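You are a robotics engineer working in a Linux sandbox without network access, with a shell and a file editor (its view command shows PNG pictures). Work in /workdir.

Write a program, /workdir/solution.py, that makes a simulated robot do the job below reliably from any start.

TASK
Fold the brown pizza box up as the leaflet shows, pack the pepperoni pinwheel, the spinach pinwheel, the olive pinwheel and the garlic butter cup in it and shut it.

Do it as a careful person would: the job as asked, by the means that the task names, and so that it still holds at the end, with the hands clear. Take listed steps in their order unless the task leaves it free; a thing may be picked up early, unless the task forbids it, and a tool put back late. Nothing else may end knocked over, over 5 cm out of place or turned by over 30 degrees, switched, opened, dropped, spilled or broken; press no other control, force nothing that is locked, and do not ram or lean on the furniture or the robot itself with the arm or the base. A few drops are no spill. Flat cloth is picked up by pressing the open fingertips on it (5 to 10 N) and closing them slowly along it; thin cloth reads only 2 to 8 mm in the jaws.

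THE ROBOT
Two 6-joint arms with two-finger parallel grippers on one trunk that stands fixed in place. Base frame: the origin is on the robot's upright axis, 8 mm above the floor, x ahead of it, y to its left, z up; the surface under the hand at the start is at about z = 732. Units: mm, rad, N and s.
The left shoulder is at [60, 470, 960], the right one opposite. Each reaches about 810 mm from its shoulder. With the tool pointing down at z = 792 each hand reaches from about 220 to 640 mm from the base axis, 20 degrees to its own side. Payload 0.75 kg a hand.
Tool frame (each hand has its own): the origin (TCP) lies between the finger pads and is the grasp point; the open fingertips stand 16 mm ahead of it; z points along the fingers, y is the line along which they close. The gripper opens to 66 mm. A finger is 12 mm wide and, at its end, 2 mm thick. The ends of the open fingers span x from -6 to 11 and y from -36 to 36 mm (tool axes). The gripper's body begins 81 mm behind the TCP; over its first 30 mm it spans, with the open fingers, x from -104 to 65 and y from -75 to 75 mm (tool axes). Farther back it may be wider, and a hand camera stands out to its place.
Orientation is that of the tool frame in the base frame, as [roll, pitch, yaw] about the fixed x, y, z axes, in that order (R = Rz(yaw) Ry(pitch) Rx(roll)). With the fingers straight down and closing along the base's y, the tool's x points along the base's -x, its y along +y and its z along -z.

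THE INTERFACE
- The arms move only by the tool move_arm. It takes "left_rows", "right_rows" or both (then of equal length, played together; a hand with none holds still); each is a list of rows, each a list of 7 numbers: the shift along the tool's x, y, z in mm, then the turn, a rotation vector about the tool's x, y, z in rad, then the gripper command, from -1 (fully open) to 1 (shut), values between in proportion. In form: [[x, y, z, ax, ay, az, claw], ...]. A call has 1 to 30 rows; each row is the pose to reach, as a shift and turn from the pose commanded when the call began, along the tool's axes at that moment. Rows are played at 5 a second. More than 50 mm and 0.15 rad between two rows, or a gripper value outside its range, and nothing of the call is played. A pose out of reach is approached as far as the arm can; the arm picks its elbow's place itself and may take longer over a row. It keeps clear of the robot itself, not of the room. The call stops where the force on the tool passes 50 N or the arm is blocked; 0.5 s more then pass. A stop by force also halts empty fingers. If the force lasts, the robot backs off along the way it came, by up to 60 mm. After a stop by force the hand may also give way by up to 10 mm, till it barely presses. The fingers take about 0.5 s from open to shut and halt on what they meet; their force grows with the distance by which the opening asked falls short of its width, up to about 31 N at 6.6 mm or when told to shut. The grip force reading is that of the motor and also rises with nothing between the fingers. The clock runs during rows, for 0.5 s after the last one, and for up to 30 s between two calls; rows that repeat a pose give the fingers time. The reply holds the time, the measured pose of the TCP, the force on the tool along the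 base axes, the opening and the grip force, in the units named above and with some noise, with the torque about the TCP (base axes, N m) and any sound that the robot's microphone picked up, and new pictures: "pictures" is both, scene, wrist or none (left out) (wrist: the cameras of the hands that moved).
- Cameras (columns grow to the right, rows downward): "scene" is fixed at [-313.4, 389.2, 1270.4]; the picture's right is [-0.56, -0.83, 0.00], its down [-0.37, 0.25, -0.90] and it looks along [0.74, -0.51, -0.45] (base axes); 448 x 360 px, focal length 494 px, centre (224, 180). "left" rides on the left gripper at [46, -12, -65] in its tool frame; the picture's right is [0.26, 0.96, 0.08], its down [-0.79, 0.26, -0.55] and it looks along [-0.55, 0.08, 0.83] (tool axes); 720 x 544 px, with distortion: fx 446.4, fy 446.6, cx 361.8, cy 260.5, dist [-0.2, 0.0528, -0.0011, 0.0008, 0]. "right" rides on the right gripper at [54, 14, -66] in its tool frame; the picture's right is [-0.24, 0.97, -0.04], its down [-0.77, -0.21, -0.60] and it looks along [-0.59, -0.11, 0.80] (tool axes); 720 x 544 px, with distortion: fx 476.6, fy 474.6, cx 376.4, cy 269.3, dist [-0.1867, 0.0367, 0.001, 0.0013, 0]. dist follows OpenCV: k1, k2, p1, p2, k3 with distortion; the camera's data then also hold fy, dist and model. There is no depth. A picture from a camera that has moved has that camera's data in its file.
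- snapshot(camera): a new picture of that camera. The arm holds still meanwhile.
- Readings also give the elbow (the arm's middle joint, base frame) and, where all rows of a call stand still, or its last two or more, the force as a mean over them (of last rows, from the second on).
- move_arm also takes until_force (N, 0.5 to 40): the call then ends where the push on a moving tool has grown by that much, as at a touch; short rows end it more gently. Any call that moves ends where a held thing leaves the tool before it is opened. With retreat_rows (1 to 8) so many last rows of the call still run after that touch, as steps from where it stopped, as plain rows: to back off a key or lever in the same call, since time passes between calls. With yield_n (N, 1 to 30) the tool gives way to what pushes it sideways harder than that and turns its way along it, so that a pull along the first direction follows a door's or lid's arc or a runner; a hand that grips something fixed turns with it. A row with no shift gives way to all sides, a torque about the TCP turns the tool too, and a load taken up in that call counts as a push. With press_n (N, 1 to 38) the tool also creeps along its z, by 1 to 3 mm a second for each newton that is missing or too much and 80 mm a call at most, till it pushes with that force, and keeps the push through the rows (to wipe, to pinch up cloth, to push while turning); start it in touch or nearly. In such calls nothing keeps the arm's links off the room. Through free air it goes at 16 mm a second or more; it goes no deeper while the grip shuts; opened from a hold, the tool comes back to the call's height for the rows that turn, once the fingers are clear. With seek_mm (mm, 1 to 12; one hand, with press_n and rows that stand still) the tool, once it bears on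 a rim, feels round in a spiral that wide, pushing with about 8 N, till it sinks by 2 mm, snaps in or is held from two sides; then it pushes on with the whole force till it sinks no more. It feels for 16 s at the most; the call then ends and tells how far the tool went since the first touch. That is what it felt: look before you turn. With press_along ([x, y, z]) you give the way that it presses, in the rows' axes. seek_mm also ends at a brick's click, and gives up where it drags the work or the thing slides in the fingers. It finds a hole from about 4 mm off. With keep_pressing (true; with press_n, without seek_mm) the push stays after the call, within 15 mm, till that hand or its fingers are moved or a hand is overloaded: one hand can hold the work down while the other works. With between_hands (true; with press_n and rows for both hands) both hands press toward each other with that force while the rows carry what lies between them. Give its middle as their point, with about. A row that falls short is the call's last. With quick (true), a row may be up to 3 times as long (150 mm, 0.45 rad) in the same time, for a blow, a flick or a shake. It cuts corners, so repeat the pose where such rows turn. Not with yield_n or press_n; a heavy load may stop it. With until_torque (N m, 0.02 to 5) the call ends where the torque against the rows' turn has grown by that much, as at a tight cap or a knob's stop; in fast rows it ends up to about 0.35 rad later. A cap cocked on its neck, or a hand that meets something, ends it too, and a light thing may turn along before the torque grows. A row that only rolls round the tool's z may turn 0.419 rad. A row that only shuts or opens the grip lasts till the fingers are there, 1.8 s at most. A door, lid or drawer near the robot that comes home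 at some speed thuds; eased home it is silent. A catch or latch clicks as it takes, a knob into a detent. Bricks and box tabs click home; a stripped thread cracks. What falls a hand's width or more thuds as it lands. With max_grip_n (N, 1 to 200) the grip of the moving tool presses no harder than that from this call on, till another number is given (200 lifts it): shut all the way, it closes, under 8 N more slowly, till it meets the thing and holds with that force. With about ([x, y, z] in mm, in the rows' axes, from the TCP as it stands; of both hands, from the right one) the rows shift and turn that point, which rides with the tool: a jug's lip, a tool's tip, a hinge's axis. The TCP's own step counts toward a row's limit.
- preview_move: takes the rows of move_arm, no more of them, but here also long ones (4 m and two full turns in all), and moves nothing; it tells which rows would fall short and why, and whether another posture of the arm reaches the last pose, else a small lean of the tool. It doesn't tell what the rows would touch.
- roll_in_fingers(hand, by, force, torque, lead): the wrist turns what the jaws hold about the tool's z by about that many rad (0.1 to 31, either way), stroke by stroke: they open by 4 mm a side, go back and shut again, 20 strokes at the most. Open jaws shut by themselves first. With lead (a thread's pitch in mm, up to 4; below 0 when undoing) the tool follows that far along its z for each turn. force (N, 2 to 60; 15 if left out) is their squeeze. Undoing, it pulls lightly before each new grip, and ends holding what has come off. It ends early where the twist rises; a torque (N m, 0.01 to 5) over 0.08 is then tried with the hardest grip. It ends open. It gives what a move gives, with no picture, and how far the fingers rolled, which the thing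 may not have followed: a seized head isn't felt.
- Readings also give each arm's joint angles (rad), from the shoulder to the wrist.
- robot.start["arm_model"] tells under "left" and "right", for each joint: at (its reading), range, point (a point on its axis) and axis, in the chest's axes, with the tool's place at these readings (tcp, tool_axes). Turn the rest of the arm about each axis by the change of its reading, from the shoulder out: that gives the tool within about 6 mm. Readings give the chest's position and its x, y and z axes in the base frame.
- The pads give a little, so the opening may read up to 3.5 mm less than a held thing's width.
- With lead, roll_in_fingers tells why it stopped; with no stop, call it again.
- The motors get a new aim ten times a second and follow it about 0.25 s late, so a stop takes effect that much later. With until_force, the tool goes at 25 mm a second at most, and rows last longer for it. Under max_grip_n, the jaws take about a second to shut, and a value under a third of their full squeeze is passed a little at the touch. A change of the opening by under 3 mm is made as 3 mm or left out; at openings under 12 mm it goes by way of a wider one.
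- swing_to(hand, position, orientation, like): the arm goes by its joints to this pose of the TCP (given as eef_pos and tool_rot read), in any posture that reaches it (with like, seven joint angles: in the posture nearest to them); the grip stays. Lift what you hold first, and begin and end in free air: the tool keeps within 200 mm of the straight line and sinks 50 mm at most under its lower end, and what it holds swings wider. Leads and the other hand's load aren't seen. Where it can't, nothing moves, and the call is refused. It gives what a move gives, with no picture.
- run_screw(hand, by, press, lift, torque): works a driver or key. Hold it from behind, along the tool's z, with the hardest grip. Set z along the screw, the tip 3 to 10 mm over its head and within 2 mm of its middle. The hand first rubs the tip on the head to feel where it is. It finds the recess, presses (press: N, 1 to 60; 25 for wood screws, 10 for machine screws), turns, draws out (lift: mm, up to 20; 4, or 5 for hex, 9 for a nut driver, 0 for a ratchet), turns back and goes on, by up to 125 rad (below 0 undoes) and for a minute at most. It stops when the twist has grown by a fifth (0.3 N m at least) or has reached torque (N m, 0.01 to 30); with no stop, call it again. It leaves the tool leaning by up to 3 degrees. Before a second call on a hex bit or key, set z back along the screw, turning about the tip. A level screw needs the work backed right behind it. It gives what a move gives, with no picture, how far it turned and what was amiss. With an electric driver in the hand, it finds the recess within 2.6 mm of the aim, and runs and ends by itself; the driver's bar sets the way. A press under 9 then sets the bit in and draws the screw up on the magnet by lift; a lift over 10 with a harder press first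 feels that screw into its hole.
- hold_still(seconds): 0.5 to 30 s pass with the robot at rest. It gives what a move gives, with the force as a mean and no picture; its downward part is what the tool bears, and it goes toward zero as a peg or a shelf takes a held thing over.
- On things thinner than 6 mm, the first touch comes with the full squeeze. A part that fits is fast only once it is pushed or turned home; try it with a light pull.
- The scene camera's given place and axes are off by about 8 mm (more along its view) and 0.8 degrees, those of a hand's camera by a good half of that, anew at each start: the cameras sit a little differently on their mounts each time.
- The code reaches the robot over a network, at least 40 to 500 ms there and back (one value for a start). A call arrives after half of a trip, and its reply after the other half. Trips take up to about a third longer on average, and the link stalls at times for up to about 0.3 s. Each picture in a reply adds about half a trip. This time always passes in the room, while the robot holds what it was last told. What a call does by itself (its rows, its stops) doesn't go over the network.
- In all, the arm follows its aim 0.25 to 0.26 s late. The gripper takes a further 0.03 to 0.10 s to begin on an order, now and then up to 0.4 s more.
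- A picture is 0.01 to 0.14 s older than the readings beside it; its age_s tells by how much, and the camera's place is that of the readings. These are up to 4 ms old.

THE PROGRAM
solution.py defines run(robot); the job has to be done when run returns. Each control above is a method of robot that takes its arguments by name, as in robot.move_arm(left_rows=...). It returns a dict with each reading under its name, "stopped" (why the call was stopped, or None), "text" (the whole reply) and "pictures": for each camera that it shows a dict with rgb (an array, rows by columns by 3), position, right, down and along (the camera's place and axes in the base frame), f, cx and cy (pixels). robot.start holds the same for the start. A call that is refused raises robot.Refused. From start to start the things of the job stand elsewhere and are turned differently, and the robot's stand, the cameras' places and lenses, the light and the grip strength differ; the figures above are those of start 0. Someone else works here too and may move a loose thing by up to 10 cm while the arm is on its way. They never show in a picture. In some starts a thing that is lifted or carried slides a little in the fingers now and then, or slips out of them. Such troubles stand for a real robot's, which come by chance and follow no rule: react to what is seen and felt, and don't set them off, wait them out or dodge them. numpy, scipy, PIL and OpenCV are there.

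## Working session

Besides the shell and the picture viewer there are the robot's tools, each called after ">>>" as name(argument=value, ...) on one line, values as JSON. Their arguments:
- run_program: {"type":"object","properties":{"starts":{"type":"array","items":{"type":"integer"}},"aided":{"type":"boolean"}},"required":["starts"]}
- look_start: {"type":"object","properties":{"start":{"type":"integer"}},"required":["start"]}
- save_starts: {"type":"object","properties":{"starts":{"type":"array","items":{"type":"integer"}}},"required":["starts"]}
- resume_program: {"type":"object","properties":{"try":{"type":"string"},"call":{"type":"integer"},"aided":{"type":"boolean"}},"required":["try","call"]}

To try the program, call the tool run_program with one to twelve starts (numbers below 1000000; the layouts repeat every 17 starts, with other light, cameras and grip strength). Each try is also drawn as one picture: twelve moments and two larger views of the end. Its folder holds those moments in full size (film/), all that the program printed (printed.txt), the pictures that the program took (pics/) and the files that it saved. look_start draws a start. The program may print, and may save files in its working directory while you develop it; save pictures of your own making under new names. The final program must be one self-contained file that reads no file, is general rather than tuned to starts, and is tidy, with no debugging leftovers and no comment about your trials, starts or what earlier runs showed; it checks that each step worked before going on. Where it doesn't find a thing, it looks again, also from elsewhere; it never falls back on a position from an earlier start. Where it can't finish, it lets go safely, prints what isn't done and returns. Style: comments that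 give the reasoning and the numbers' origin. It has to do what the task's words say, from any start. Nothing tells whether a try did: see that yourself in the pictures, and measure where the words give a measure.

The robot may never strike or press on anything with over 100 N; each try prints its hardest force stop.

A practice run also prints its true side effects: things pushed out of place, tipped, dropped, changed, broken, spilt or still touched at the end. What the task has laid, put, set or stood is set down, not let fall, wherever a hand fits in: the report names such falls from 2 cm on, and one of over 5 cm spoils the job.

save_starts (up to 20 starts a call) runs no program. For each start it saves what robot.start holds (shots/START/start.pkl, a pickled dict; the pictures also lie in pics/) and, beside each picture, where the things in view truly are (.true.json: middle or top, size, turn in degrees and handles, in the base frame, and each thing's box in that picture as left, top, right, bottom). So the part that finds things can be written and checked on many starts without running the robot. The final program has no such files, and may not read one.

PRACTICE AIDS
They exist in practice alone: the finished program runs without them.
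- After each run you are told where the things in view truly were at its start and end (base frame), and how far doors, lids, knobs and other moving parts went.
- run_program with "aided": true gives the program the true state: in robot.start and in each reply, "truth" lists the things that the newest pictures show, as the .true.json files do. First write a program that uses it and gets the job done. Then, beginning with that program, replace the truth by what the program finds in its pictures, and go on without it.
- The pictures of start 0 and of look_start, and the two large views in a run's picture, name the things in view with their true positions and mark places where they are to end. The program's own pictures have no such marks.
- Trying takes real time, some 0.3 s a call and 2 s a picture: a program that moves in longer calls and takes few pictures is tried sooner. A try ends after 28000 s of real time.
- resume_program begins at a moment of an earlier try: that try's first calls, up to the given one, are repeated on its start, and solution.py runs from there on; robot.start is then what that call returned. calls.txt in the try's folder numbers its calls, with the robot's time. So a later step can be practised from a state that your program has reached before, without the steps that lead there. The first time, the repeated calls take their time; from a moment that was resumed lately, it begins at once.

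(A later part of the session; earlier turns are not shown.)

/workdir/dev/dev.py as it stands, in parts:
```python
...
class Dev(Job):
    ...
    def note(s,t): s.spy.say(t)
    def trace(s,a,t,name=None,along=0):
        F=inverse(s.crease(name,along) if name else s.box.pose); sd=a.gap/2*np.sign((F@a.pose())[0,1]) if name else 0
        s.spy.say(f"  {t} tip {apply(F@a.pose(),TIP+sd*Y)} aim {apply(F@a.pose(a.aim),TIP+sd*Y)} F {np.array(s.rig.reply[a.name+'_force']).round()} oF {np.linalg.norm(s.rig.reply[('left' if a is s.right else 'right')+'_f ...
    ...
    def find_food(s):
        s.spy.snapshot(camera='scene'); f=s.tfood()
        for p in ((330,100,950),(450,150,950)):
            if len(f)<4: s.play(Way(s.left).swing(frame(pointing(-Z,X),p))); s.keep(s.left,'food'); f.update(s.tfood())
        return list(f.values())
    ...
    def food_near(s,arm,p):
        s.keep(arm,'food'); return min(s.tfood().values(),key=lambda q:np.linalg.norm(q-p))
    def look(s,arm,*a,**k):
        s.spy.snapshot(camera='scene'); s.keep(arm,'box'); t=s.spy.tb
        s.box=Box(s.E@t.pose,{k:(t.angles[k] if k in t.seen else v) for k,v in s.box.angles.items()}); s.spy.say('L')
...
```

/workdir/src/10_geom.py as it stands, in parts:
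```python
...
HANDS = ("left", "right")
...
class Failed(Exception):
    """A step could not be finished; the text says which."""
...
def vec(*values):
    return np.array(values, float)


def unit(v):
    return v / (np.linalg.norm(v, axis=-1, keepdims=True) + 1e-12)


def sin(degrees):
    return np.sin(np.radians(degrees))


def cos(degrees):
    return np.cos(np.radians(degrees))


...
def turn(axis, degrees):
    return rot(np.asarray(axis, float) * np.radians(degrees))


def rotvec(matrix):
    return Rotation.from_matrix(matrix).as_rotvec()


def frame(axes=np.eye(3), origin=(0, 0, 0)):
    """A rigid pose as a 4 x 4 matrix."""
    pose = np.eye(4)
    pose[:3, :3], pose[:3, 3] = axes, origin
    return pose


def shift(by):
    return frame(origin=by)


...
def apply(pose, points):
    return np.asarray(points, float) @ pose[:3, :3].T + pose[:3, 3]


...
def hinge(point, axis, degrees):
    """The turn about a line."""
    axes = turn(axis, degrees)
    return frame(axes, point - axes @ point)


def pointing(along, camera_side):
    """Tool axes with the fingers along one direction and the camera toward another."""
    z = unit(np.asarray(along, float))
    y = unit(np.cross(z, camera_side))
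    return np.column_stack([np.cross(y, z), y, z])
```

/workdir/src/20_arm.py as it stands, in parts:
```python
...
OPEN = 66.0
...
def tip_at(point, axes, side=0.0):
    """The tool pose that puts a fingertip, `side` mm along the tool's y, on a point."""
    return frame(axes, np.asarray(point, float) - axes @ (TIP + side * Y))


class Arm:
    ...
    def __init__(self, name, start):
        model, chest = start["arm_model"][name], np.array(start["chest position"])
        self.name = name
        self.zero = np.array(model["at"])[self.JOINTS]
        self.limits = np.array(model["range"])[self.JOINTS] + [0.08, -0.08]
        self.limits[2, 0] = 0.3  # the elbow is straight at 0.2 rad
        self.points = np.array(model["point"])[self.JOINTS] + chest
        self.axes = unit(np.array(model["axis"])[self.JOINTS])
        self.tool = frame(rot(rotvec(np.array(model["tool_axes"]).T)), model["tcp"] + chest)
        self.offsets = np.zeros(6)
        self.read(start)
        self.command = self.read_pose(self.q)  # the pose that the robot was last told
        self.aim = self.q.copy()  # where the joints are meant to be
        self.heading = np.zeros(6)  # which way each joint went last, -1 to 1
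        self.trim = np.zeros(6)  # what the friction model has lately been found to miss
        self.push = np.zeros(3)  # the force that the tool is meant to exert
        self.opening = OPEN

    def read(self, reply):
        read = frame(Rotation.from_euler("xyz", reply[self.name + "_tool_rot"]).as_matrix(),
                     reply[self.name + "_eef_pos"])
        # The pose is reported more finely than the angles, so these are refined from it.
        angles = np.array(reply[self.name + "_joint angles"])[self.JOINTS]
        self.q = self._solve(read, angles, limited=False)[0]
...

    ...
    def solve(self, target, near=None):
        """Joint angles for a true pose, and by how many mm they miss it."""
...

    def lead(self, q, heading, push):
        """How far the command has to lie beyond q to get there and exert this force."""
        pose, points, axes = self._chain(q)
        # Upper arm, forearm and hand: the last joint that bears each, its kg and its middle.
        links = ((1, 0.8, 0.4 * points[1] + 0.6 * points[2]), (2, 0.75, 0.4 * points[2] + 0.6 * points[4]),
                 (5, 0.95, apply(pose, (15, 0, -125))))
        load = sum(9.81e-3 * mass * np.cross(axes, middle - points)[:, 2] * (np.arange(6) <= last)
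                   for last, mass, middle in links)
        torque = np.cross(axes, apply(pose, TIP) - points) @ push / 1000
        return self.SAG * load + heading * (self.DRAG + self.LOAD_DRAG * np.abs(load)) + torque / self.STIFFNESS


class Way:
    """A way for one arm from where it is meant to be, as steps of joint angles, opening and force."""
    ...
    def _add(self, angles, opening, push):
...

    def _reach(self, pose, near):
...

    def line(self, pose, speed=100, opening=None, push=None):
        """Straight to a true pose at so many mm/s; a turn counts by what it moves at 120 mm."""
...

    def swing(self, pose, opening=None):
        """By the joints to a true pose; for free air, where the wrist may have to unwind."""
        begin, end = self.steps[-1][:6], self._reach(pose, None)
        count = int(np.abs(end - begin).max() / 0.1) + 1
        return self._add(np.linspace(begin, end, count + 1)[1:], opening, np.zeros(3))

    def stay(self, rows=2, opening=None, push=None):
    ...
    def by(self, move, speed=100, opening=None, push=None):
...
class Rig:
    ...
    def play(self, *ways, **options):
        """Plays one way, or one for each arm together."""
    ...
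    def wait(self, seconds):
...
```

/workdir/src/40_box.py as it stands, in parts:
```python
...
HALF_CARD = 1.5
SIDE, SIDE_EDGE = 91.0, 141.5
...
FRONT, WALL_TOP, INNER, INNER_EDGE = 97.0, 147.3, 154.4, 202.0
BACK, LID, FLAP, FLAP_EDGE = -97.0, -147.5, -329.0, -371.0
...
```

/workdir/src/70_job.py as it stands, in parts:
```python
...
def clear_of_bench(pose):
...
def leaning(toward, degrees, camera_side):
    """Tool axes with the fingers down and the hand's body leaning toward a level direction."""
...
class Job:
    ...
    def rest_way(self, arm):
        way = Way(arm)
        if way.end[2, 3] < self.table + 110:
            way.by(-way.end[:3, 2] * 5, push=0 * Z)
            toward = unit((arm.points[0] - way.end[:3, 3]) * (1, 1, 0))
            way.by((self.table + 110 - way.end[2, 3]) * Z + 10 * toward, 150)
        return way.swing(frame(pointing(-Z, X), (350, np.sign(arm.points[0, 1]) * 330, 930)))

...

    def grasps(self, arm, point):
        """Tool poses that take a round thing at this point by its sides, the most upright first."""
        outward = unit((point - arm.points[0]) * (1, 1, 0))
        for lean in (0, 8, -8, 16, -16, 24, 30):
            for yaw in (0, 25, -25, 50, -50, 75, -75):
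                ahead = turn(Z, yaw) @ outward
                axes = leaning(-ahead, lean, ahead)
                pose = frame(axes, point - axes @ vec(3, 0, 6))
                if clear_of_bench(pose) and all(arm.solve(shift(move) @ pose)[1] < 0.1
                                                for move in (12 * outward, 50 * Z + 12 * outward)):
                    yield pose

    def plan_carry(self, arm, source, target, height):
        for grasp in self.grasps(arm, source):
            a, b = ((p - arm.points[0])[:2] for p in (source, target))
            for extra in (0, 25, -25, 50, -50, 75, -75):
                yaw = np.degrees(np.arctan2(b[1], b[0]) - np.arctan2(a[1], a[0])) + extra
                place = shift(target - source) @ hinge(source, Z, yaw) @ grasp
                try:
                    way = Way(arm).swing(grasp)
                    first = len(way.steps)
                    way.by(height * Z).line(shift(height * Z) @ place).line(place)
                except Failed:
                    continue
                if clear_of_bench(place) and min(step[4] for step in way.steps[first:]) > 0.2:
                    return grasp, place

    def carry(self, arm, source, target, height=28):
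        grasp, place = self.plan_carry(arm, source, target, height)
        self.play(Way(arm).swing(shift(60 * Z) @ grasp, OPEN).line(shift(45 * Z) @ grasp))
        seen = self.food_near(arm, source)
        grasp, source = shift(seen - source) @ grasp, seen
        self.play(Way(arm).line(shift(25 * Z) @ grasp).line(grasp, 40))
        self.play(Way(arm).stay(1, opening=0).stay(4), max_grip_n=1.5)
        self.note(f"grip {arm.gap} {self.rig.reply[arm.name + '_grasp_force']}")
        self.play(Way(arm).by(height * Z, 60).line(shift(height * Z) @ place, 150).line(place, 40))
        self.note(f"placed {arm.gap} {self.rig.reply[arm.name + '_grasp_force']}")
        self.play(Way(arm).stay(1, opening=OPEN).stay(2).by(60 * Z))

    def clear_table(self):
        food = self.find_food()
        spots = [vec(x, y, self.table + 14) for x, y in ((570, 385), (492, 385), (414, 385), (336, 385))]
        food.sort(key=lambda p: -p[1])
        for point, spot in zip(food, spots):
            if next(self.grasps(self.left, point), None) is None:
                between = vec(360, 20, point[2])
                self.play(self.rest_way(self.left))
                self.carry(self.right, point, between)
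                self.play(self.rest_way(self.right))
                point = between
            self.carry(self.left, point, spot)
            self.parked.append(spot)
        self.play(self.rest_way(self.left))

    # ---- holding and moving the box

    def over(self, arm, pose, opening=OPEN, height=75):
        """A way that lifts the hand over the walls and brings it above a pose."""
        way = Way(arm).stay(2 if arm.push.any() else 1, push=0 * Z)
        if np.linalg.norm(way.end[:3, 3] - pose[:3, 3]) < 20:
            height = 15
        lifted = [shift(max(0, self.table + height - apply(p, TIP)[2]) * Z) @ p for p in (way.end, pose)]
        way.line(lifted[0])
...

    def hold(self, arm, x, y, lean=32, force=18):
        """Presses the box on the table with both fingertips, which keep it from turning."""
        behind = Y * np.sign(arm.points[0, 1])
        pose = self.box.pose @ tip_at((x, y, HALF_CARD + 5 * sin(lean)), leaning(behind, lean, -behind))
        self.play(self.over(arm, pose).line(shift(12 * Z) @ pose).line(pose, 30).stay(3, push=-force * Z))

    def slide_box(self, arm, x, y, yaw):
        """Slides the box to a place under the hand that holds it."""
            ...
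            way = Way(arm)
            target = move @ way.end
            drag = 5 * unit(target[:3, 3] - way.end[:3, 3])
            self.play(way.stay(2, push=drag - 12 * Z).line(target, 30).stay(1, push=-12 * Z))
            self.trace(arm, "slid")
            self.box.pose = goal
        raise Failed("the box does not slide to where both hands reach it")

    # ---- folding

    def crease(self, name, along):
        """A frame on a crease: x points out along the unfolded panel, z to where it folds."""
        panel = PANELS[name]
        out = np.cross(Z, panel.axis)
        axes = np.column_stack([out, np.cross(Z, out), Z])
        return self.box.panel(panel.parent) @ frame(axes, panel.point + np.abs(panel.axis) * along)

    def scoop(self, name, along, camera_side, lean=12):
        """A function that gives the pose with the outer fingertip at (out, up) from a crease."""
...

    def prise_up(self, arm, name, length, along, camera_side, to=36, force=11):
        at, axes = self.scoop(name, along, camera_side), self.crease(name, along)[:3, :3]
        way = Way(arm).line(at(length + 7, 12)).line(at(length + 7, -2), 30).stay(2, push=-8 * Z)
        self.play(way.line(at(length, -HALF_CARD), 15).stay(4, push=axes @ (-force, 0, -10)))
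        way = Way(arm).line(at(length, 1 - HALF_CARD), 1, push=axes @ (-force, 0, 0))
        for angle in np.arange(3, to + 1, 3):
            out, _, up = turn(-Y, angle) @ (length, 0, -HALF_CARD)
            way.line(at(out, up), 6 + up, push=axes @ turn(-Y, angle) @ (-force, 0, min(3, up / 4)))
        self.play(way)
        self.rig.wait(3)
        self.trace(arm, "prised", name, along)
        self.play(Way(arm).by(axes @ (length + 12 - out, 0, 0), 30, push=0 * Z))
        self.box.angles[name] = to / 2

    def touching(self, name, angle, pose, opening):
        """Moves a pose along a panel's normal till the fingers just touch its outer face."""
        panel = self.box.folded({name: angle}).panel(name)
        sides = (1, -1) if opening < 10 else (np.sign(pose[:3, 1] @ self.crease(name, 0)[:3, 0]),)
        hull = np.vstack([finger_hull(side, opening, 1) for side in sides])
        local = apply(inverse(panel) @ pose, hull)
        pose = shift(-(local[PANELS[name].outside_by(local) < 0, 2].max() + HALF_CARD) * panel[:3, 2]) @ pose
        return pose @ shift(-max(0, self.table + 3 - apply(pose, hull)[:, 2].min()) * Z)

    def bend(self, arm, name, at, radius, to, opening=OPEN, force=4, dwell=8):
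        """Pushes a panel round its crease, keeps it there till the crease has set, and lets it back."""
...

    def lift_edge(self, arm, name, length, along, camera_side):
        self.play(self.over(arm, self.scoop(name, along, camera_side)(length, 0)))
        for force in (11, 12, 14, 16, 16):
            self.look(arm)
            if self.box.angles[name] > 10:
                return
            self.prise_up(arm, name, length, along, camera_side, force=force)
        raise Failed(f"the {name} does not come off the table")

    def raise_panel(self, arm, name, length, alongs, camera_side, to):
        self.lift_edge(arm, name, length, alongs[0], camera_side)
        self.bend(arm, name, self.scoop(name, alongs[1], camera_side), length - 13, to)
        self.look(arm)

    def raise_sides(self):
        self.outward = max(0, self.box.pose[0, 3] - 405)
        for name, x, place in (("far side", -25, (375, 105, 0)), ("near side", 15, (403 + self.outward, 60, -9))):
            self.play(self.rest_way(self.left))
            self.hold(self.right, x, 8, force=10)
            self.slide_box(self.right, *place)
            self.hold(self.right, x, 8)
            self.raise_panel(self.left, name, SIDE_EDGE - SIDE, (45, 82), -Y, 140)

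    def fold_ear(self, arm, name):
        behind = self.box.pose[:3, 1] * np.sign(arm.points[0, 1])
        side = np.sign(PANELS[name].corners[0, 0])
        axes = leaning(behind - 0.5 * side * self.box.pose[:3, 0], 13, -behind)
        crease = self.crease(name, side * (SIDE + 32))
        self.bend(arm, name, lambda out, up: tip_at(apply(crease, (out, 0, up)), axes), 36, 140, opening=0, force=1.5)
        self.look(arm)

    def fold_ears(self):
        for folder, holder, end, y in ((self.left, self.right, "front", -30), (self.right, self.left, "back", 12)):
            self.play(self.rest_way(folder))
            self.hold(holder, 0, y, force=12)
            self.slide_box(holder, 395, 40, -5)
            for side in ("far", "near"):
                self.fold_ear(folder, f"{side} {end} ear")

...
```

```bash
cd /workdir
python3 - <<'E'
t=open('src/20_arm.py').read()
t=t.replace('''    def swing(self, pose, opening=None):''','''    def through(self, poses, push=None):
        """One row for each true pose, so that two hands can keep in step."""
        angles = [self.steps[-1][:6]]
        for pose in poses:
            angles.append(self._reach(pose, angles[-1]))
        return self._add(angles[1:], None, push)

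    def swing(self, pose, opening=None):''')
t=t.replace('''    def lead(self, q, heading, push):''','''    def reaches(self, pose):
        return self.solve(pose)[1] < 0.1

    def lead(self, q, heading, push):''')
open('src/20_arm.py','w').write(t)
t=open('src/70_job.py').read()
a=t.index('    def hold('); b=t.index('    # ---- folding')
t=t[:a]+'''    def hold(self, arm, x, y, lean=32, force=18, brace=0 * X):
        """Presses the box on the table with both fingertips, which keep it from turning."""
        behind = Y * arm.side
        pose = self.box.pose @ tip_at((x, y, HALF_CARD + 5 * sin(lean)), leaning(behind, lean, -behind))
        way = self.over(arm, pose).line(shift(12 * Z) @ pose).line(pose, 30).stay(2, push=-force * Z)
        self.play(way.stay(1, push=self.box.pose[:3, :3] @ brace - force * Z))

    def end_contact(self, arm, lean, clearance=0):
        """The tool pose, in the box's frame, with the fingertips on the table against this arm's end of the box."""
        name, edge, wall = ("front", INNER_EDGE, FRONT) if arm is self.left else ("flap", FLAP_EDGE, FLAP)
        y = abs(edge) + 1 if self.box.angles[name] < 45 else abs(wall) + 7
        behind = Y * arm.side
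        return tip_at((y + clearance) * behind + (5 * sin(lean) - HALF_CARD) * Z, leaning(behind, lean, -behind))

    def move_box(self, x, y, yaw):
        """Slides the box to a place between the fingertips of both hands."""
        leans = {self.left: 32, self.right: 25}
        for _ in range(6):
            self.look(self.right)
            begin = self.box.pose
            move, spin = vec(x, y, begin[2, 3]) - begin[:3, 3], yaw - np.degrees(rotvec(begin[:3, :3])[2])
            if np.linalg.norm(move) < 10 and abs(spin) < 3:
                return
            arms = [self.right, self.left]
            if not self.left.reaches(shift(-15 * Y) @ begin @ self.end_contact(self.left, 32)):
                arms, move, spin = [self.right], 70 * begin[:3, 1], 0
            beside = {arm: begin @ self.end_contact(arm, leans[arm], 10) for arm in arms}
            self.play(*(self.over(arm, beside[arm], 48).line(shift(12 * Z) @ beside[arm]).line(beside[arm], 30)
                        .stay(2, push=-6 * Z) for arm in arms))
            rows = int((np.linalg.norm(move) + 6 * abs(spin)) / 8) + 2
            path = [frame(turn(Z, spin * part) @ begin[:3, :3], begin[:3, 3] + move * part)
                    for part in np.linspace(0, 1, rows)]
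            ways = []
            for arm in arms:
                contact = self.end_contact(arm, leans[arm])
                drag = 3 * unit(((path[-1] - begin) @ contact)[:3, 3])
                way = Way(arm).through([begin @ self.end_contact(arm, leans[arm], gap) for gap in (7, 4, 2, 0)])
                way.stay(1, push=drag - 2.5 * arm.side * begin[:3, 1] - 6 * Z).through([pose @ contact for pose in path])
                ways.append(way.line(path[-1] @ shift(8 * Z) @ self.end_contact(arm, leans[arm], 15), 30, push=0 * Z))
            self.play(*ways)
            self.box.pose = path[-1]
            self.play(*(Way(arm).by(80 * Z, 150) for arm in arms))
        raise Failed("the box does not slide to where both hands reach it")

'''+t[b:]
a=t.index('    def prise_up'); b=t.index('    def touching')
t=t[:a]+'''    def prise_up(self, arm, name, length, along, camera_side, to=36, force=13):
        crease, aside = self.crease(name, along), self.box.pose[:3, :3] @ camera_side
        axes, outward = crease[:3, :3], crease[:3, 0]

        def at(angle, lean, tilt, yaw, off=0 * X):
            slopes = np.tan(np.radians((lean, tilt, yaw)))
            tool = pointing(slopes[1] * aside - slopes[0] * outward - Z, aside - slopes[2] * outward)
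            edge = apply(crease, turn(-Y, angle) @ (length, 0, -HALF_CARD) + off)
            return tip_at(edge - 5 * tool[:, 0], tool, OPEN / 2 * np.sign(tool[:, 1] @ outward))

        corner, stepped, under = (10, 0, 14), (10, 16, 14), (18, 16, -5)
        way = self.over(arm, at(0, *corner, 7 * X)).line(at(0, *corner, (7, 0, 14)))
        way.line(at(0, *corner, 7 * X), 30).stay(2, push=-8 * Z)
        way.line(at(0, *corner), 15).stay(5, push=axes @ (-force, 0, -8))
        way.line(at(0, *corner, Z), 1, push=-force * outward).line(at(0, *corner, 3.7 * Z), 5, push=axes @ (-force, 0, 1))
        self.play(way)
        self.play(Way(arm).line(at(0, *stepped, 4 * Z), 15).stay(2).line(at(0, *under, 4.5 * Z), 15))
        way = Way(arm).stay(2, push=axes @ (-8, 0, 1))
        for angle in np.linspace(np.degrees(7 / length), to, 8):
            way.line(at(angle, *under), 6 + angle / 3, push=axes @ turn(-Y, angle) @ (-8, 0, 3))
        self.play(way)
        self.rig.wait(3)
        self.trace(arm, "prised", name, along)
        self.play(Way(arm).by((length * (1 - cos(to)) + 12) * outward, 30, push=0 * Z))
        self.box.angles[name] = to / 2

'''+t[b:]
a=t.index('    def lift_edge'); b=t.index('    def fold_ear(')
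t=t[:a]+'''    def lift_edge(self, arm, name, length, along, camera_side):
        self.play(self.over(arm, self.scoop(name, along, camera_side)(length, 0)))
        for force in (13, 13, 15, 17, 15, 17):
            self.look(arm)
            if self.box.angles[name] > 10:
                return
            self.prise_up(arm, name, length, along, camera_side, force=force)
        raise Failed(f"the {name} does not come off the table")

    def raise_panel(self, arm, name, length, alongs, camera_side, to):
        self.lift_edge(arm, name, length, alongs[0], camera_side)
        self.bend(arm, name, self.scoop(name, alongs[1], camera_side), length - 13, to)
        self.look(arm)

    def raise_sides(self):
        for name, side, x, place in (("far side", 1, -25, (375, 105, 0)),
                                     ("near side", -1, 15, (412 + self.outward, 60, -9))):
            self.move_box(*place)
            self.hold(self.right, x, 4, brace=6 * side * X)
            self.raise_panel(self.left, name, SIDE_EDGE - SIDE, (45, 82), -Y, 140)

'''+t[b:]
t=t.replace('''        for folder, holder, end, y in ((self.left, self.right, "front", -30), (self.right, self.left, "back", 12)):
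            self.play(self.rest_way(folder))
            self.hold(holder, 0, y, force=12)
            self.slide_box(holder, 395, 40, -5)
''','''        self.move_box(410, 55, -9)
        for folder, holder, end, y in ((self.left, self.right, "front", -30), (self.right, self.left, "back", 12)):
            self.play(self.rest_way(folder))
            self.hold(holder, 0, y, force=12)
''')
t=t.replace("np.sign(arm.points[0, 1])","arm.side")
t=t.replace('''        food = self.find_food()
''','''        self.outward = max(0, self.box.pose[0, 3] - 412)
        food = self.find_food()
''')
t=t.replace('''        self.play(Way(arm).stay(1, opening=0).stay(4), max_grip_n=1.5)
''','''        self.grip_gently(arm)
''')
t=t.replace('''    def carry(self, arm''','''    def grip_gently(self, arm):
        """Closes in the smallest steps that the gripper makes, till it feels the food."""
        log = []
        for opening in np.arange(54, 32, -3.1):
            self.play(Way(arm).stay(1, opening=opening).stay(1), max_grip_n=2)
            force = self.rig.reply[arm.name + "_grasp_force"]
            log.append(f"{opening:.0f}:{arm.gap}/{force}")
            if force >= 1.2:
                self.note(" ".join(log))
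                return
        raise Failed("there is nothing between the fingers")

    def carry(self, arm''')
open('src/70_job.py','w').write(t)
t=open('src/20_arm.py').read()
t=t.replace('''        self.name = name
''','''        self.name, self.side = name, 1 if name == "left" else -1
''')
open('src/20_arm.py','w').write(t)
E
echo > dev/exp.py; ./mk calibrate,clear_table,raise_sides,fold_ears,raise_front,roll_over && ./mock
```

```text
raise_sides
   move_box:684 raise_sides:780  l:inner r:back r:flap r:lid r:nBE r:nS
   prise_up:720 lift_edge:769  l:fS
   prise_up:721 lift_edge:769  l:fS
   prise_up:725 lift_edge:769  l:fS
   bend:753 raise_panel:774 {'hands': 23.24} l:fFE l:fS
   bend:760 raise_panel:774 {'hands': 23.24}
   move_box:684 raise_sides:780  l:fFE l:front l:inner l:top r:flap
   prise_up:720 lift_edge:769 {'roll': 2.86} l:nS
   prise_up:721 lift_edge:769 {'wrist': 0.13} l:nS
   prise_up:725 lift_edge:769 {'wrist': 0.13} l:nS
   prise_up:728 lift_edge:769 {'wrist': 0.19}
   bend:753 raise_panel:774 {'hands': 14.19, 'wrist': 0.19} l:nFE l:nS
   bend:760 raise_panel:774 {'hands': 14.19}
fold_ears
   bend:753 fold_ear:789  l:fFE
   bend:753 fold_ear:789  l:nFE
   bend:753 fold_ear:789  r:fBE
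   bend:753 fold_ear:789  r:nBE
raise_front
   prise_up:720 raise_front:806  l:inner
   prise_up:721 raise_front:806  l:inner
   prise_up:725 raise_front:806  l:inner
   raise_front:812 <module>:48  l:inner
roll_over
   roll_over:832 <module>:48 {'hands': 27.41}
   roll_over:835 <module>:48 {'hands': 27.41}
seconds 283.6
```

```bash
cd /workdir && sed -i 's/(412 + self.outward, 60, -9)/(414 + self.outward, 20, -9)/; s/self.move_box(410, 55, -9)/self.move_box(410, 20, -9)/; s/(18, 16, -5)/(16, 15, -5)/; s/(10, 16, 14)/(10, 15, 14)/' src/70_job.py && ./mk calibrate,clear_table,raise_sides,fold_ears,raise_front,roll_over && ./mock | grep -E '\{|FAIL'
```

```text
   bend:753 raise_panel:774 {'hands': 23.24} l:fFE l:fS
   bend:760 raise_panel:774 {'hands': 23.24}
   prise_up:720 lift_edge:769 {'roll': 2.88} l:nS
   prise_up:721 lift_edge:769 {'roll': 2.86} l:nS
   bend:753 raise_panel:774 {'hands': 14.19} l:nFE l:nS
   bend:760 raise_panel:774 {'hands': 14.19}
   roll_over:832 <module>:48 {'hands': 27.41}
   roll_over:835 <module>:48 {'hands': 27.41}
```

```bash
cd /workdir && sed -i 's/self.hold(self.right, x, 4, brace/self.hold(self.right, x, -6, brace/' src/70_job.py && ./mk calibrate,clear_table,raise_sides,fold_ears,raise_front,roll_over
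```

```text
(no output)
```

>>> run_program(starts=[7,14], aided=true)

```text
start 7: the program ran to its end; ended at 124 s after 54 calls; force stops 0; side effects: pinwheel broken; pinwheel is still touched; picture: runs/030_start7/film.png
truly, at the start (base frame, mm): brown pizza box middle [450.0, -235.0, 743.0], turned 176.0 degrees; pepperoni pinwheel middle [432.0, 153.0, 752.0], turned 10.0 degrees; brown pizza box inside top [450.0, -237.0, 745.0], turned 176.0 degrees; spinach pinwheel middle [550.0, 144.0, 752.0], turned 178.0 degrees; olive pinwheel middle [624.0, 138.0, 752.0], turned 91.0 degrees; garlic butter cup middle [331.0, 94.0, 752.0], turned -84.0 degrees; brown pizza box right side middle [333.0, -227.0, 743.0], turned to 0.0 degrees (shut 90.0, open 0.0); brown pizza box back wall middle [441.0, -357.0, 743.0], turned to -0.0 degrees (shut 90.0, open 0.0); brown pizza box front wall middle [459.0, -113.0, 743.0], turned to -0.0 degrees (shut 90.0, open 0.0); brown pizza box left side middle [567.0, -244.0, 743.0], turned to 0.0 degrees (shut 90.0, open 0.0); brown pizza box right back ear middle [325.0, -348.0, 743.0], turned to 0.0 degrees (shut 90.0, open 0.0); brown pizza box right front ear middle [342.0, -105.0, 743.0], turned to -0.0 degrees (shut 90.0, open 0.0); brown pizza box wall top middle [461.0, -85.0, 743.0], turned to -0.0 degrees (shut 90.0, open 0.0); brown pizza box left back ear middle [558.0, -365.0, 743.0], turned to 0.0 degrees (shut 90.0, open 0.0); brown pizza box inner wall middle [463.0, -56.0, 743.0], turned to 0.0 degrees (shut 90.0, open 0.0); brown pizza box left front ear middle [576.0, -122.0, 743.0], turned to -0.0 degrees (shut 90.0, open 0.0)
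truly, at the end (base frame, mm): brown pizza box middle [450.0, -235.0, 743.0], turned 176.0 degrees; pepperoni pinwheel middle [393.0, 97.0, 749.0], turned 16.0 degrees; brown pizza box inside top [450.0, -237.0, 745.0], turned 176.0 degrees; spinach pinwheel middle [494.0, 389.0, 752.0], turned -159.0 degrees; olive pinwheel middle [624.0, 137.0, 752.0], turned 92.0 degrees; garlic butter cup middle [331.0, 94.0, 752.0], turned -84.0 degrees; brown pizza box right back ear middle [325.0, -348.0, 743.0], turned to 0.0 degrees (shut 90.0, open 0.0); brown pizza box back wall middle [441.0, -357.0, 743.0], turned to -0.0 degrees (shut 90.0, open 0.0); brown pizza box right side middle [333.0, -227.0, 743.0], turned to 0.0 degrees (shut 90.0, open 0.0); brown pizza box right lid wing middle [326.0, -470.0, 743.0], turned to 0.0 degrees (shut 90.0, open 0.0); brown pizza box lid middle [433.0, -474.0, 743.0], turned to 0.0 degrees (shut 90.0, open 0.0); brown pizza box inner wall middle [463.0, -56.0, 743.0], turned to 0.0 degrees (shut 90.0, open 0.0); brown pizza box left front ear middle [576.0, -122.0, 743.0], turned to -0.0 degrees (shut 90.0, open 0.0); brown pizza box wall top middle [461.0, -85.0, 743.0], turned to -0.0 degrees (shut 90.0, open 0.0); brown pizza box left back ear middle [558.0, -365.0, 743.0], turned to 0.0 degrees (shut 90.0, open 0.0); brown pizza box right front ear middle [342.0, -105.0, 743.0], turned to -0.0 degrees (shut 90.0, open 0.0)
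truly, parts that move: brown pizza box right side turns from 90 (shut) to 0 (open) degrees: 0 at the start, 0 to 0 on the way, 0 at the end; brown pizza box back wall turns from 90 (shut) to 0 (open) degrees: -0 at the start, -0 to -0 on the way, -0 at the end; brown pizza box front wall turns from 90 (shut) to 0 (open) degrees: -0 at the start, -0 to -0 on the way, -0 at the end; brown pizza box left side turns from 90 (shut) to 0 (open) degrees: 0 at the start, 0 to 0 on the way, 0 at the end; brown pizza box right back ear turns from 90 (shut) to 0 (open) degrees: 0 at the start, 0 to 0 on the way, 0 at the end; brown pizza box right front ear turns from 90 (shut) to 0 (open) degrees: -0 at the start, -0 to -0 on the way, -0 at the end; brown pizza box wall top turns from 90 (shut) to 0 (open) degrees: -0 at the start, -0 to -0 on the way, -0 at the end; brown pizza box left back ear turns from 90 (shut) to 0 (open) degrees: 0 at the start, 0 to 0 on the way, 0 at the end

start 14: the program ran to its end; ended at 99 s after 41 calls; force stops 0; side effects: none; picture: runs/030_start14/film.png
truly, at the start (base frame, mm): brown pizza box middle [431.0, -347.0, 746.0], turned -179.0 degrees; pepperoni pinwheel middle [553.0, -27.0, 754.0], turned 121.0 degrees; brown pizza box inside top [431.0, -349.0, 747.0], turned -179.0 degrees; spinach pinwheel middle [377.0, -7.0, 754.0], turned 100.0 degrees; olive pinwheel middle [568.0, -145.0, 754.0], turned -20.0 degrees; garlic butter cup middle [299.0, -93.0, 756.0], turned 71.0 degrees; brown pizza box right front ear middle [311.0, -227.0, 746.0], turned to -0.0 degrees (shut 90.0, open 0.0); brown pizza box right side middle [314.0, -349.0, 746.0], turned to 0.0 degrees (shut 90.0, open 0.0); brown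 pizza box front wall middle [428.0, -225.0, 746.0], turned to -0.0 degrees (shut 90.0, open 0.0); brown pizza box wall top middle [427.0, -196.0, 746.0], turned to -0.0 degrees (shut 90.0, open 0.0); brown pizza box inner wall middle [427.0, -167.0, 746.0], turned to 0.0 degrees (shut 90.0, open 0.0); brown pizza box right back ear middle [316.0, -471.0, 746.0], turned to 0.0 degrees (shut 90.0, open 0.0); brown pizza box back wall middle [433.0, -469.0, 746.0], turned to -0.0 degrees (shut 90.0, open 0.0); brown pizza box left front ear middle [545.0, -222.0, 746.0], turned to -0.0 degrees (shut 90.0, open 0.0); brown pizza box left side middle [548.0, -344.0, 746.0], turned to 0.0 degrees (shut 90.0, open 0.0); brown pizza box left back ear middle [550.0, -466.0, 746.0], turned to 0.0 degrees (shut 90.0, open 0.0)
truly, at the end (base frame, mm): brown pizza box middle [431.0, -347.0, 746.0], turned -179.0 degrees; pepperoni pinwheel middle [553.0, -27.0, 754.0], turned 121.0 degrees; brown pizza box inside top [431.0, -349.0, 747.0], turned -179.0 degrees; spinach pinwheel middle [573.0, 385.0, 754.0], turned 151.0 degrees; olive pinwheel middle [568.0, -145.0, 754.0], turned -20.0 degrees; garlic butter cup middle [299.0, -93.0, 756.0], turned 71.0 degrees; brown pizza box right side middle [314.0, -349.0, 746.0], turned to 0.0 degrees (shut 90.0, open 0.0); brown pizza box right front ear middle [311.0, -227.0, 746.0], turned to -0.0 degrees (shut 90.0, open 0.0); brown pizza box front wall middle [428.0, -225.0, 746.0], turned to -0.0 degrees (shut 90.0, open 0.0); brown pizza box right back ear middle [316.0, -471.0, 746.0], turned to 0.0 degrees (shut 90.0, open 0.0); brown pizza box wall top middle [427.0, -196.0, 746.0], turned to -0.0 degrees (shut 90.0, open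 0.0); brown pizza box back wall middle [433.0, -469.0, 746.0], turned to -0.0 degrees (shut 90.0, open 0.0); brown pizza box inner wall middle [427.0, -167.0, 746.0], turned to 0.0 degrees (shut 90.0, open 0.0); brown pizza box left side middle [548.0, -344.0, 746.0], turned to 0.0 degrees (shut 90.0, open 0.0); brown pizza box left front ear middle [545.0, -222.0, 746.0], turned to -0.0 degrees (shut 90.0, open 0.0); brown pizza box left back ear middle [550.0, -466.0, 746.0], turned to 0.0 degrees (shut 90.0, open 0.0)
truly, parts that move: brown pizza box right front ear turns from 90 (shut) to 0 (open) degrees: -0 at the start, -0 to -0 on the way, -0 at the end; brown pizza box right side turns from 90 (shut) to 0 (open) degrees: 0 at the start, 0 to 0 on the way, 0 at the end; brown pizza box front wall turns from 90 (shut) to 0 (open) degrees: -0 at the start, -0 to -0 on the way, -0 at the end; brown pizza box wall top turns from 90 (shut) to 0 (open) degrees: -0 at the start, -0 to -0 on the way, -0 at the end; brown pizza box inner wall turns from 90 (shut) to 0 (open) degrees: 0 at the start, 0 to 0 on the way, 0 at the end; brown pizza box right back ear turns from 90 (shut) to 0 (open) degrees: 0 at the start, 0 to 0 on the way, 0 at the end; brown pizza box back wall turns from 90 (shut) to 0 (open) degrees: -0 at the start, -0 to -0 on the way, -0 at the end; brown pizza box left front ear turns from 90 (shut) to 0 (open) degrees: -0 at the start, -0 to -0 on the way, -0 at the end
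```

```bash
cd /workdir && ./pr . 200
```

```text
== runs/030_start14
STEP calibrate call 2
cal med 0.26 [7.7 3.3 -3.2 -25.3 2.2 8.3 6.2 2.4 -8.5 -4.7 1.9 0.8] [16.1 7.1 -6.9 -19. -7.6 -2.7 -3.6 3.7 11.9 0.2 -1.3 -1.5] [0.6 3.2 1.1 4.9] [164, 136, 161, 116, 107, 103, 203, 193, 199, 211, 268,
STEP clear_table call 31
[38 87s] 54:54.1/0.1 51:51.2/0.0 48:48.8/2.1 | 431 -347 746 yaw 1 
[38 87s] grip 48.8 2.1 | 431 -347 746 yaw 1 
[39 92s] placed 48.8 2.3 | 431 -347 746 yaw 1 
Traceback (most recent call last):
 File "solution.py", line 992, in run
 print('STEP',st,'call',j.spy.n+BASE); getattr(j,st)()
 ~~~~~~~~~~~~~^^
 File "solution.py", line 625, in clear_table
 self.carry(self.right, point, between)
 ~~~~~~~~~~^^^^^^^^^^^^^^^^^^^^^^^^^^^^
 File "solution.py", line 605, in carry
 grasp, place = self.plan_carry(arm, source, target, height)
 ^^^^^^^^^^^^
TypeError: cannot unpack non-iterable NoneType object
== runs/030_start7
STEP calibrate call 2
cal med 0.23 [-17.4 -0.7 -4.6 50.8 15.1 -24.7 3.5 0.5 -11.9 3.8 -2. -4.9] [-7.6 7.1 -13.6 36.1 21.3 10.1 -5.1 -4.7 -5.2 -0.1 1.9 -4.5] [-1.2 1.5 1.5 -0. ] [201, 157, 212, 190, 129, 144, 193, 149, 162,
STEP clear_table call 31
[39 89s] 54:54.5/0.9 51:50.5/0.4 48:46.5/0.6 45:44.6/5.6 | 450 -235 743 yaw -4 
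[39 89s] grip 44.6 5.6 | 450 -235 743 yaw -4 
[40 93s] placed 45.5 0.1 | 450 -235 743 yaw -4 
[46 105s] 54:52.5/0.0 51:49.5/1.3 | 450 -235 743 yaw -4 
[46 105s] grip 49.5 1.3 | 450 -235 743 yaw -4 
[47 109s] placed 49.2 1.0 | 450 -235 743 yaw -4 
 # 54 ['stopped in row 2 (left hand): the held thing left the tool; the commanded pose is now the measured one']
, in grip_gently
 self.play(Way(arm).stay(1, opening=opening).stay(1), max_grip_n=2)
 ~~~~~~~~~^^^^^^^^^^^^^^^^^^^^^^^^^^^^^^^^^^^^^^^^^^^^^^^^^^^^^^^^^
 File "solution.py", line 308, in play
 raise Failed(self.reply["text"])
<run_path>.Failed: clock: 123.3
left joints allow a turn about the tool's z of: [0.698, -5.411]
stopped in row 2 (left hand): the held thing left the tool; the commanded pose is now the measured one
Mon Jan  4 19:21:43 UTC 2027
```

```bash
cd /workdir && ls runs/030_start7 runs/030_start7/film | tr '\n' ' '; sed -n '33,56p' runs/030_start7/calls.txt | cut -c1-160; ./sheet 3 400 runs/030_start7/v00*.pkl $(ls runs/030_start7/film/* | tail -3)
```

```text
runs/030_start7: after_calibrate.pkl calls.txt film film.png pics printed.txt solution.py v0034_food.pkl v0043_food.pkl v0050_food.pkl  runs/030_start7/film: 00_0s.png 01_18s.png 02_23s.png 03_42s.png 04_57s.png 05_63s.png 06_78s.png 07_84s.png 08_96s.png 09_109s.png 10_116s.png 11_124s.png 33 80.7 s move_arm
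34 81.0 s snapshot
35 83.6 s move_arm
36 85.2 s move_arm
37 86.4 s move_arm
38 87.6 s move_arm
39 88.8 s move_arm
40 93.2 s move_arm
41 95.7 s move_arm
42 99.0 s move_arm
43 99.3 s snapshot
44 101.3 s move_arm
45 103.1 s move_arm
46 104.8 s move_arm
47 108.9 s move_arm
48 111.3 s move_arm
49 115.8 s move_arm
50 116.1 s snapshot
51 118.2 s move_arm
52 120.0 s move_arm
53 121.2 s move_arm
54 123.3 s move_arm
```

View /workdir/v/sheet.png

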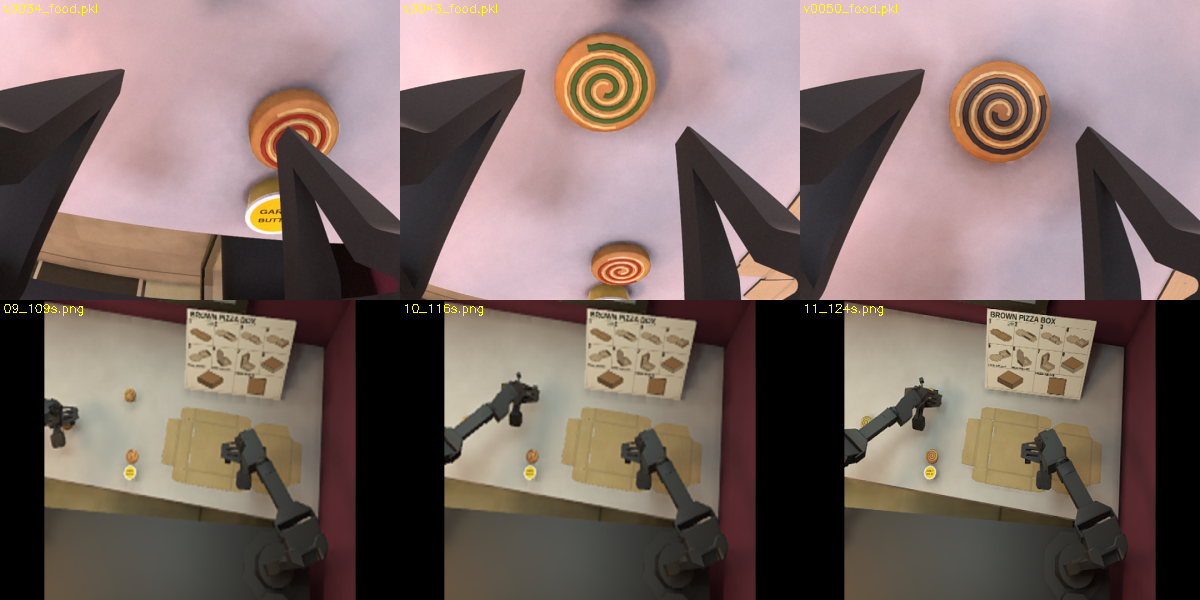

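```bash
cd /workdir && sed 's/  */ /g' runs/022_start7/printed.txt | grep -v '^ *$' | cut -c1-300 | head -14; grep -h -E "grip [0-9]|placed" runs/01[3-8]_*/printed.txt | sed 's/|.*//; s/\[.*\]//' | tr '\n' ';'; grep -h -o "max_grip_n=[0-9.]*" runs/01[3-8]_start7/solution.py | tr '\n' ' '
```

```text
STEP grips call 82
[('pepperoni pinwheel', [52.0, 52.0, 20.0])]
 # 18 ['stopped in row 3 (left hand): the held thing left the tool; the commanded pose is now the measured one']
52:51.8/0.1 51:50.8/0.0 50:49.8/0.1 49:48.8/0.7 48:47.9/0.2 STOP 47:47.2/0.7 46:46.2/1.1 45:45.5/1.3 44:44.9/3.1 43:43.9/4.8
[('spinach pinwheel', [52.0, 52.0, 20.0])]
52:52.1/0.0 51:51.2/0.1 50:50.2/0.0 49:48.8/0.1 48:47.9/0.1 47:46.9/0.0 46:46.2/0.7 45:45.2/0.5 44:44.2/0.9 43:43.6/1.6 42:42.2/4.0 41:42.2/4.0 40:41.6/5.0
[('olive pinwheel', [52.0, 52.0, 20.0])]
 # 72 ['stopped in row 3 (left hand): the held thing left the tool; the commanded pose is now the measured one']
 # 76 ['stopped in row 3 (left hand): the held thing left the tool; the commanded pose is now the measured one']
52:51.5/0.0 51:50.5/0.1 50:50.5/0.1 49:48.8/0.5 STOP 48:47.9/1.2 STOP 47:47.2/0.6 46:46.5/1.1 45:45.5/1.6 44:44.9/2.4 43:43.9/3.7 42:43.2/4.7
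[('garlic butter cup', [49.0, 49.0, 20.0])]
52:52.1/0.0 51:51.2/0.0 50:50.2/0.1 49:48.8/0.1 48:47.9/0.0 47:46.9/0.0 46:45.9/0.0 45:44.9/0.0 44:44.6/1.8 43:44.2/5.5
STEP raise_sides call 194
[118 366s] L | 381 106 744 yaw 1 
 grip 50.5 3.1 ; placed 50.5 ; grip 44.5 5.4 ; placed 44.5 ; grip 44.4 5.4 ; placed 45.1 ; grip 44.0 5.4 ; placed 44.0 ; grip 45.5 2.5 ; placed 45.2 ; grip 42.9 8.0 ; placed 42.9 ; grip 41.9 8.7 ; grip 50.7 2.1 ; placed 50.7 2.3 ; grip 44.9 3.9 ; placed 44.9 4.4 ; grip 45.0 3.7 ; placed 44.7 4.9 ; grip 44.8 2.8 ; placed 44.7 3.2 ; grip 46.2 1.9 ; placed 45.9 2.6 ; grip 47.2 3.3 ; placed 47.2 3.6 ; grip 45.5 3.8 ; placed 45.2 2.9 ; grip 44.6 4.2 ; placed 44.6 3.7 ; grip 50.6 1.5 ; placed 50.6 2.1 ; grip 44.9 3.7 ; placed 44.9 3.8 ; grip 45.0 3.5 ; placed 45.0 4.0 ; grip 44.8 2.1 ; placed 44.8 3.3 ; grip 46.2 2.3 ; placed 45.9 2.4 ; grip 44.2 7.2 ; placed 43.6 2.0 ; grip 45.5 2.4 ; placed 45.5 2.2 ; grip 44.6 3.9 ; placed 44.6 3.5 ;max_grip_n=4.5 max_grip_n=4.5 max_grip_n=2 max_grip_n=200 max_grip_n=1.5 max_grip_n=200 
```

```bash
cd /workdir
python3 - <<'E'
t=open('src/70_job.py').read()
a=t.index('    def grasps'); b=t.index('    # ---- holding and moving')
t=t[:a]+'''    def grasps(self, arm, point):
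        """Tool poses that take a round thing at this point by its sides, the most upright first."""
        inward = unit((arm.points[0] - point) * (1, 1, 0))
        for lean in (0, 8, -8, 16, -16, 24, 30):
            for yaw in (0, 25, -25, 50, -50, 75, -75):
                back = turn(Z, yaw) @ inward
                axes = leaning(back, lean, back)
                pose = frame(axes, point - axes @ vec(3, 0, 6))
                if clear_of_bench(pose) and all(arm.reaches(shift(up * Z - 12 * inward) @ pose) for up in (0, 60)):
                    yield pose

    def plan_carry(self, arm, source, targets, height):
        grasps = list(self.grasps(arm, source))
        for target in targets:
            a, b = ((p - arm.points[0])[:2] for p in (source, target))
            for grasp in grasps:
                for extra in (0, 30, -30, 60, -60):
                    yaw = np.degrees(np.arctan2(b[1], b[0]) - np.arctan2(a[1], a[0])) + extra
                    place = shift(target - source) @ hinge(source, Z, yaw) @ grasp
                    try:
                        way = Way(arm).swing(grasp)
                        first = len(way.steps)
                        way.by(height * Z).line(shift(height * Z) @ place, 300).line(place)
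                    except Failed:
                        continue
                    if clear_of_bench(place) and min(step[4] for step in way.steps[first:]) > 0.2:
                        return grasp, place, target
        raise Failed("no way to carry")

    def carry(self, arm, source, targets, height=28):
        for _ in range(4):
            grasp, place, target = self.plan_carry(arm, source, targets, height)
            self.play(Way(arm).swing(shift(60 * Z) @ grasp, OPEN).line(shift(35 * Z) @ grasp))
            seen = self.food_near(arm, source)
            moved, source = seen - source, seen
            if np.linalg.norm(moved) < 6:
                break
        grasp = shift(moved) @ grasp
        self.play(Way(arm).line(shift(25 * Z) @ grasp, 30).line(grasp, 40))
        self.play(Way(arm).stay(1, opening=0).stay(4), max_grip_n=2)
        self.note(f"grip {arm.gap} {self.rig.reply[arm.name + '_grasp_force']}")
        self.play(Way(arm).by(height * Z, 60).line(shift(height * Z) @ place, 150).stay(1).line(place, 40))
        self.play(Way(arm).stay(1, opening=OPEN).stay(2).by(60 * Z))
        return target

    def clear_table(self):
        self.outward = max(0, self.box.pose[0, 3] - 412)
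        food = self.find_food()
        food.sort(key=lambda p: -p[1])

        def free(places):
            points = [vec(x, y, self.table + 14) for x, y in places]
            return [p for p in points if all(np.linalg.norm(p - other) > 76 for other in food + self.parked)]

        while food:
            point = food.pop(0)
            if next(self.grasps(self.left, point), None) is None:
                self.play(self.rest_way(self.left))
                point = self.carry(self.right, point, free((x, y) for y in (20, 70, 120) for x in (370, 450)))
                self.play(self.rest_way(self.right))
            self.parked.append(self.carry(self.left, point, free((x, y) for y in (385, 470) for x in (570, 490, 410))))
        self.play(self.rest_way(self.left))

'''+t[b:]
a=t.index('    def end_contact'); b=t.index('    def move_box')
t=t[:a]+'''    def end_contact(self, arm, clearance=0):
        """The tool pose, in the box's frame, with the fingertips on the table against this arm's end of the box."""
        if arm is self.left:
            lean, y = 32, INNER_EDGE + 1 if self.box.angles["front"] < 45 else FRONT + 7
        else:
            lean, y = (32, FLAP_EDGE - 8) if self.box.angles["flap"] < 45 else (-25, FLAP - 7)
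        return tip_at((0, y + arm.side * clearance, 5 * sin(abs(lean)) - HALF_CARD), leaning(Y, lean, -Y))

'''+t[b:]
t=t.replace("        leans = {self.left: 32, self.right: 25}\n","").replace("leans[arm], ","").replace(", leans[arm])",")").replace("self.end_contact(self.left, 32)","self.end_contact(self.left)")
t=t.replace("frame(pointing(-Z, X), (350,","frame(pointing(-Z, -Y), (350,")
open('src/70_job.py','w').write(t)
E
sed -i 's/pointing(-Z,X)/pointing(-Z,-X)/' dev/dev.py; ./mk calibrate,clear_table,raise_sides,fold_ears,raise_front,roll_over && ./mock | grep -E '\{|FAIL'
```

```text
   bend:749 raise_panel:770 {'hands': 27.26} l:fFE l:fS
   bend:756 raise_panel:770 {'hands': 27.26}
   prise_up:716 lift_edge:765 {'roll': 2.88} l:nS
   prise_up:717 lift_edge:765 {'roll': 2.86} l:nS
   bend:749 raise_panel:770 {'hands': 20.11} l:nFE l:nS
   bend:756 raise_panel:770 {'hands': 20.11}
   roll_over:828 <module>:48 {'hands': 27.41}
   roll_over:831 <module>:48 {'hands': 27.41}
```

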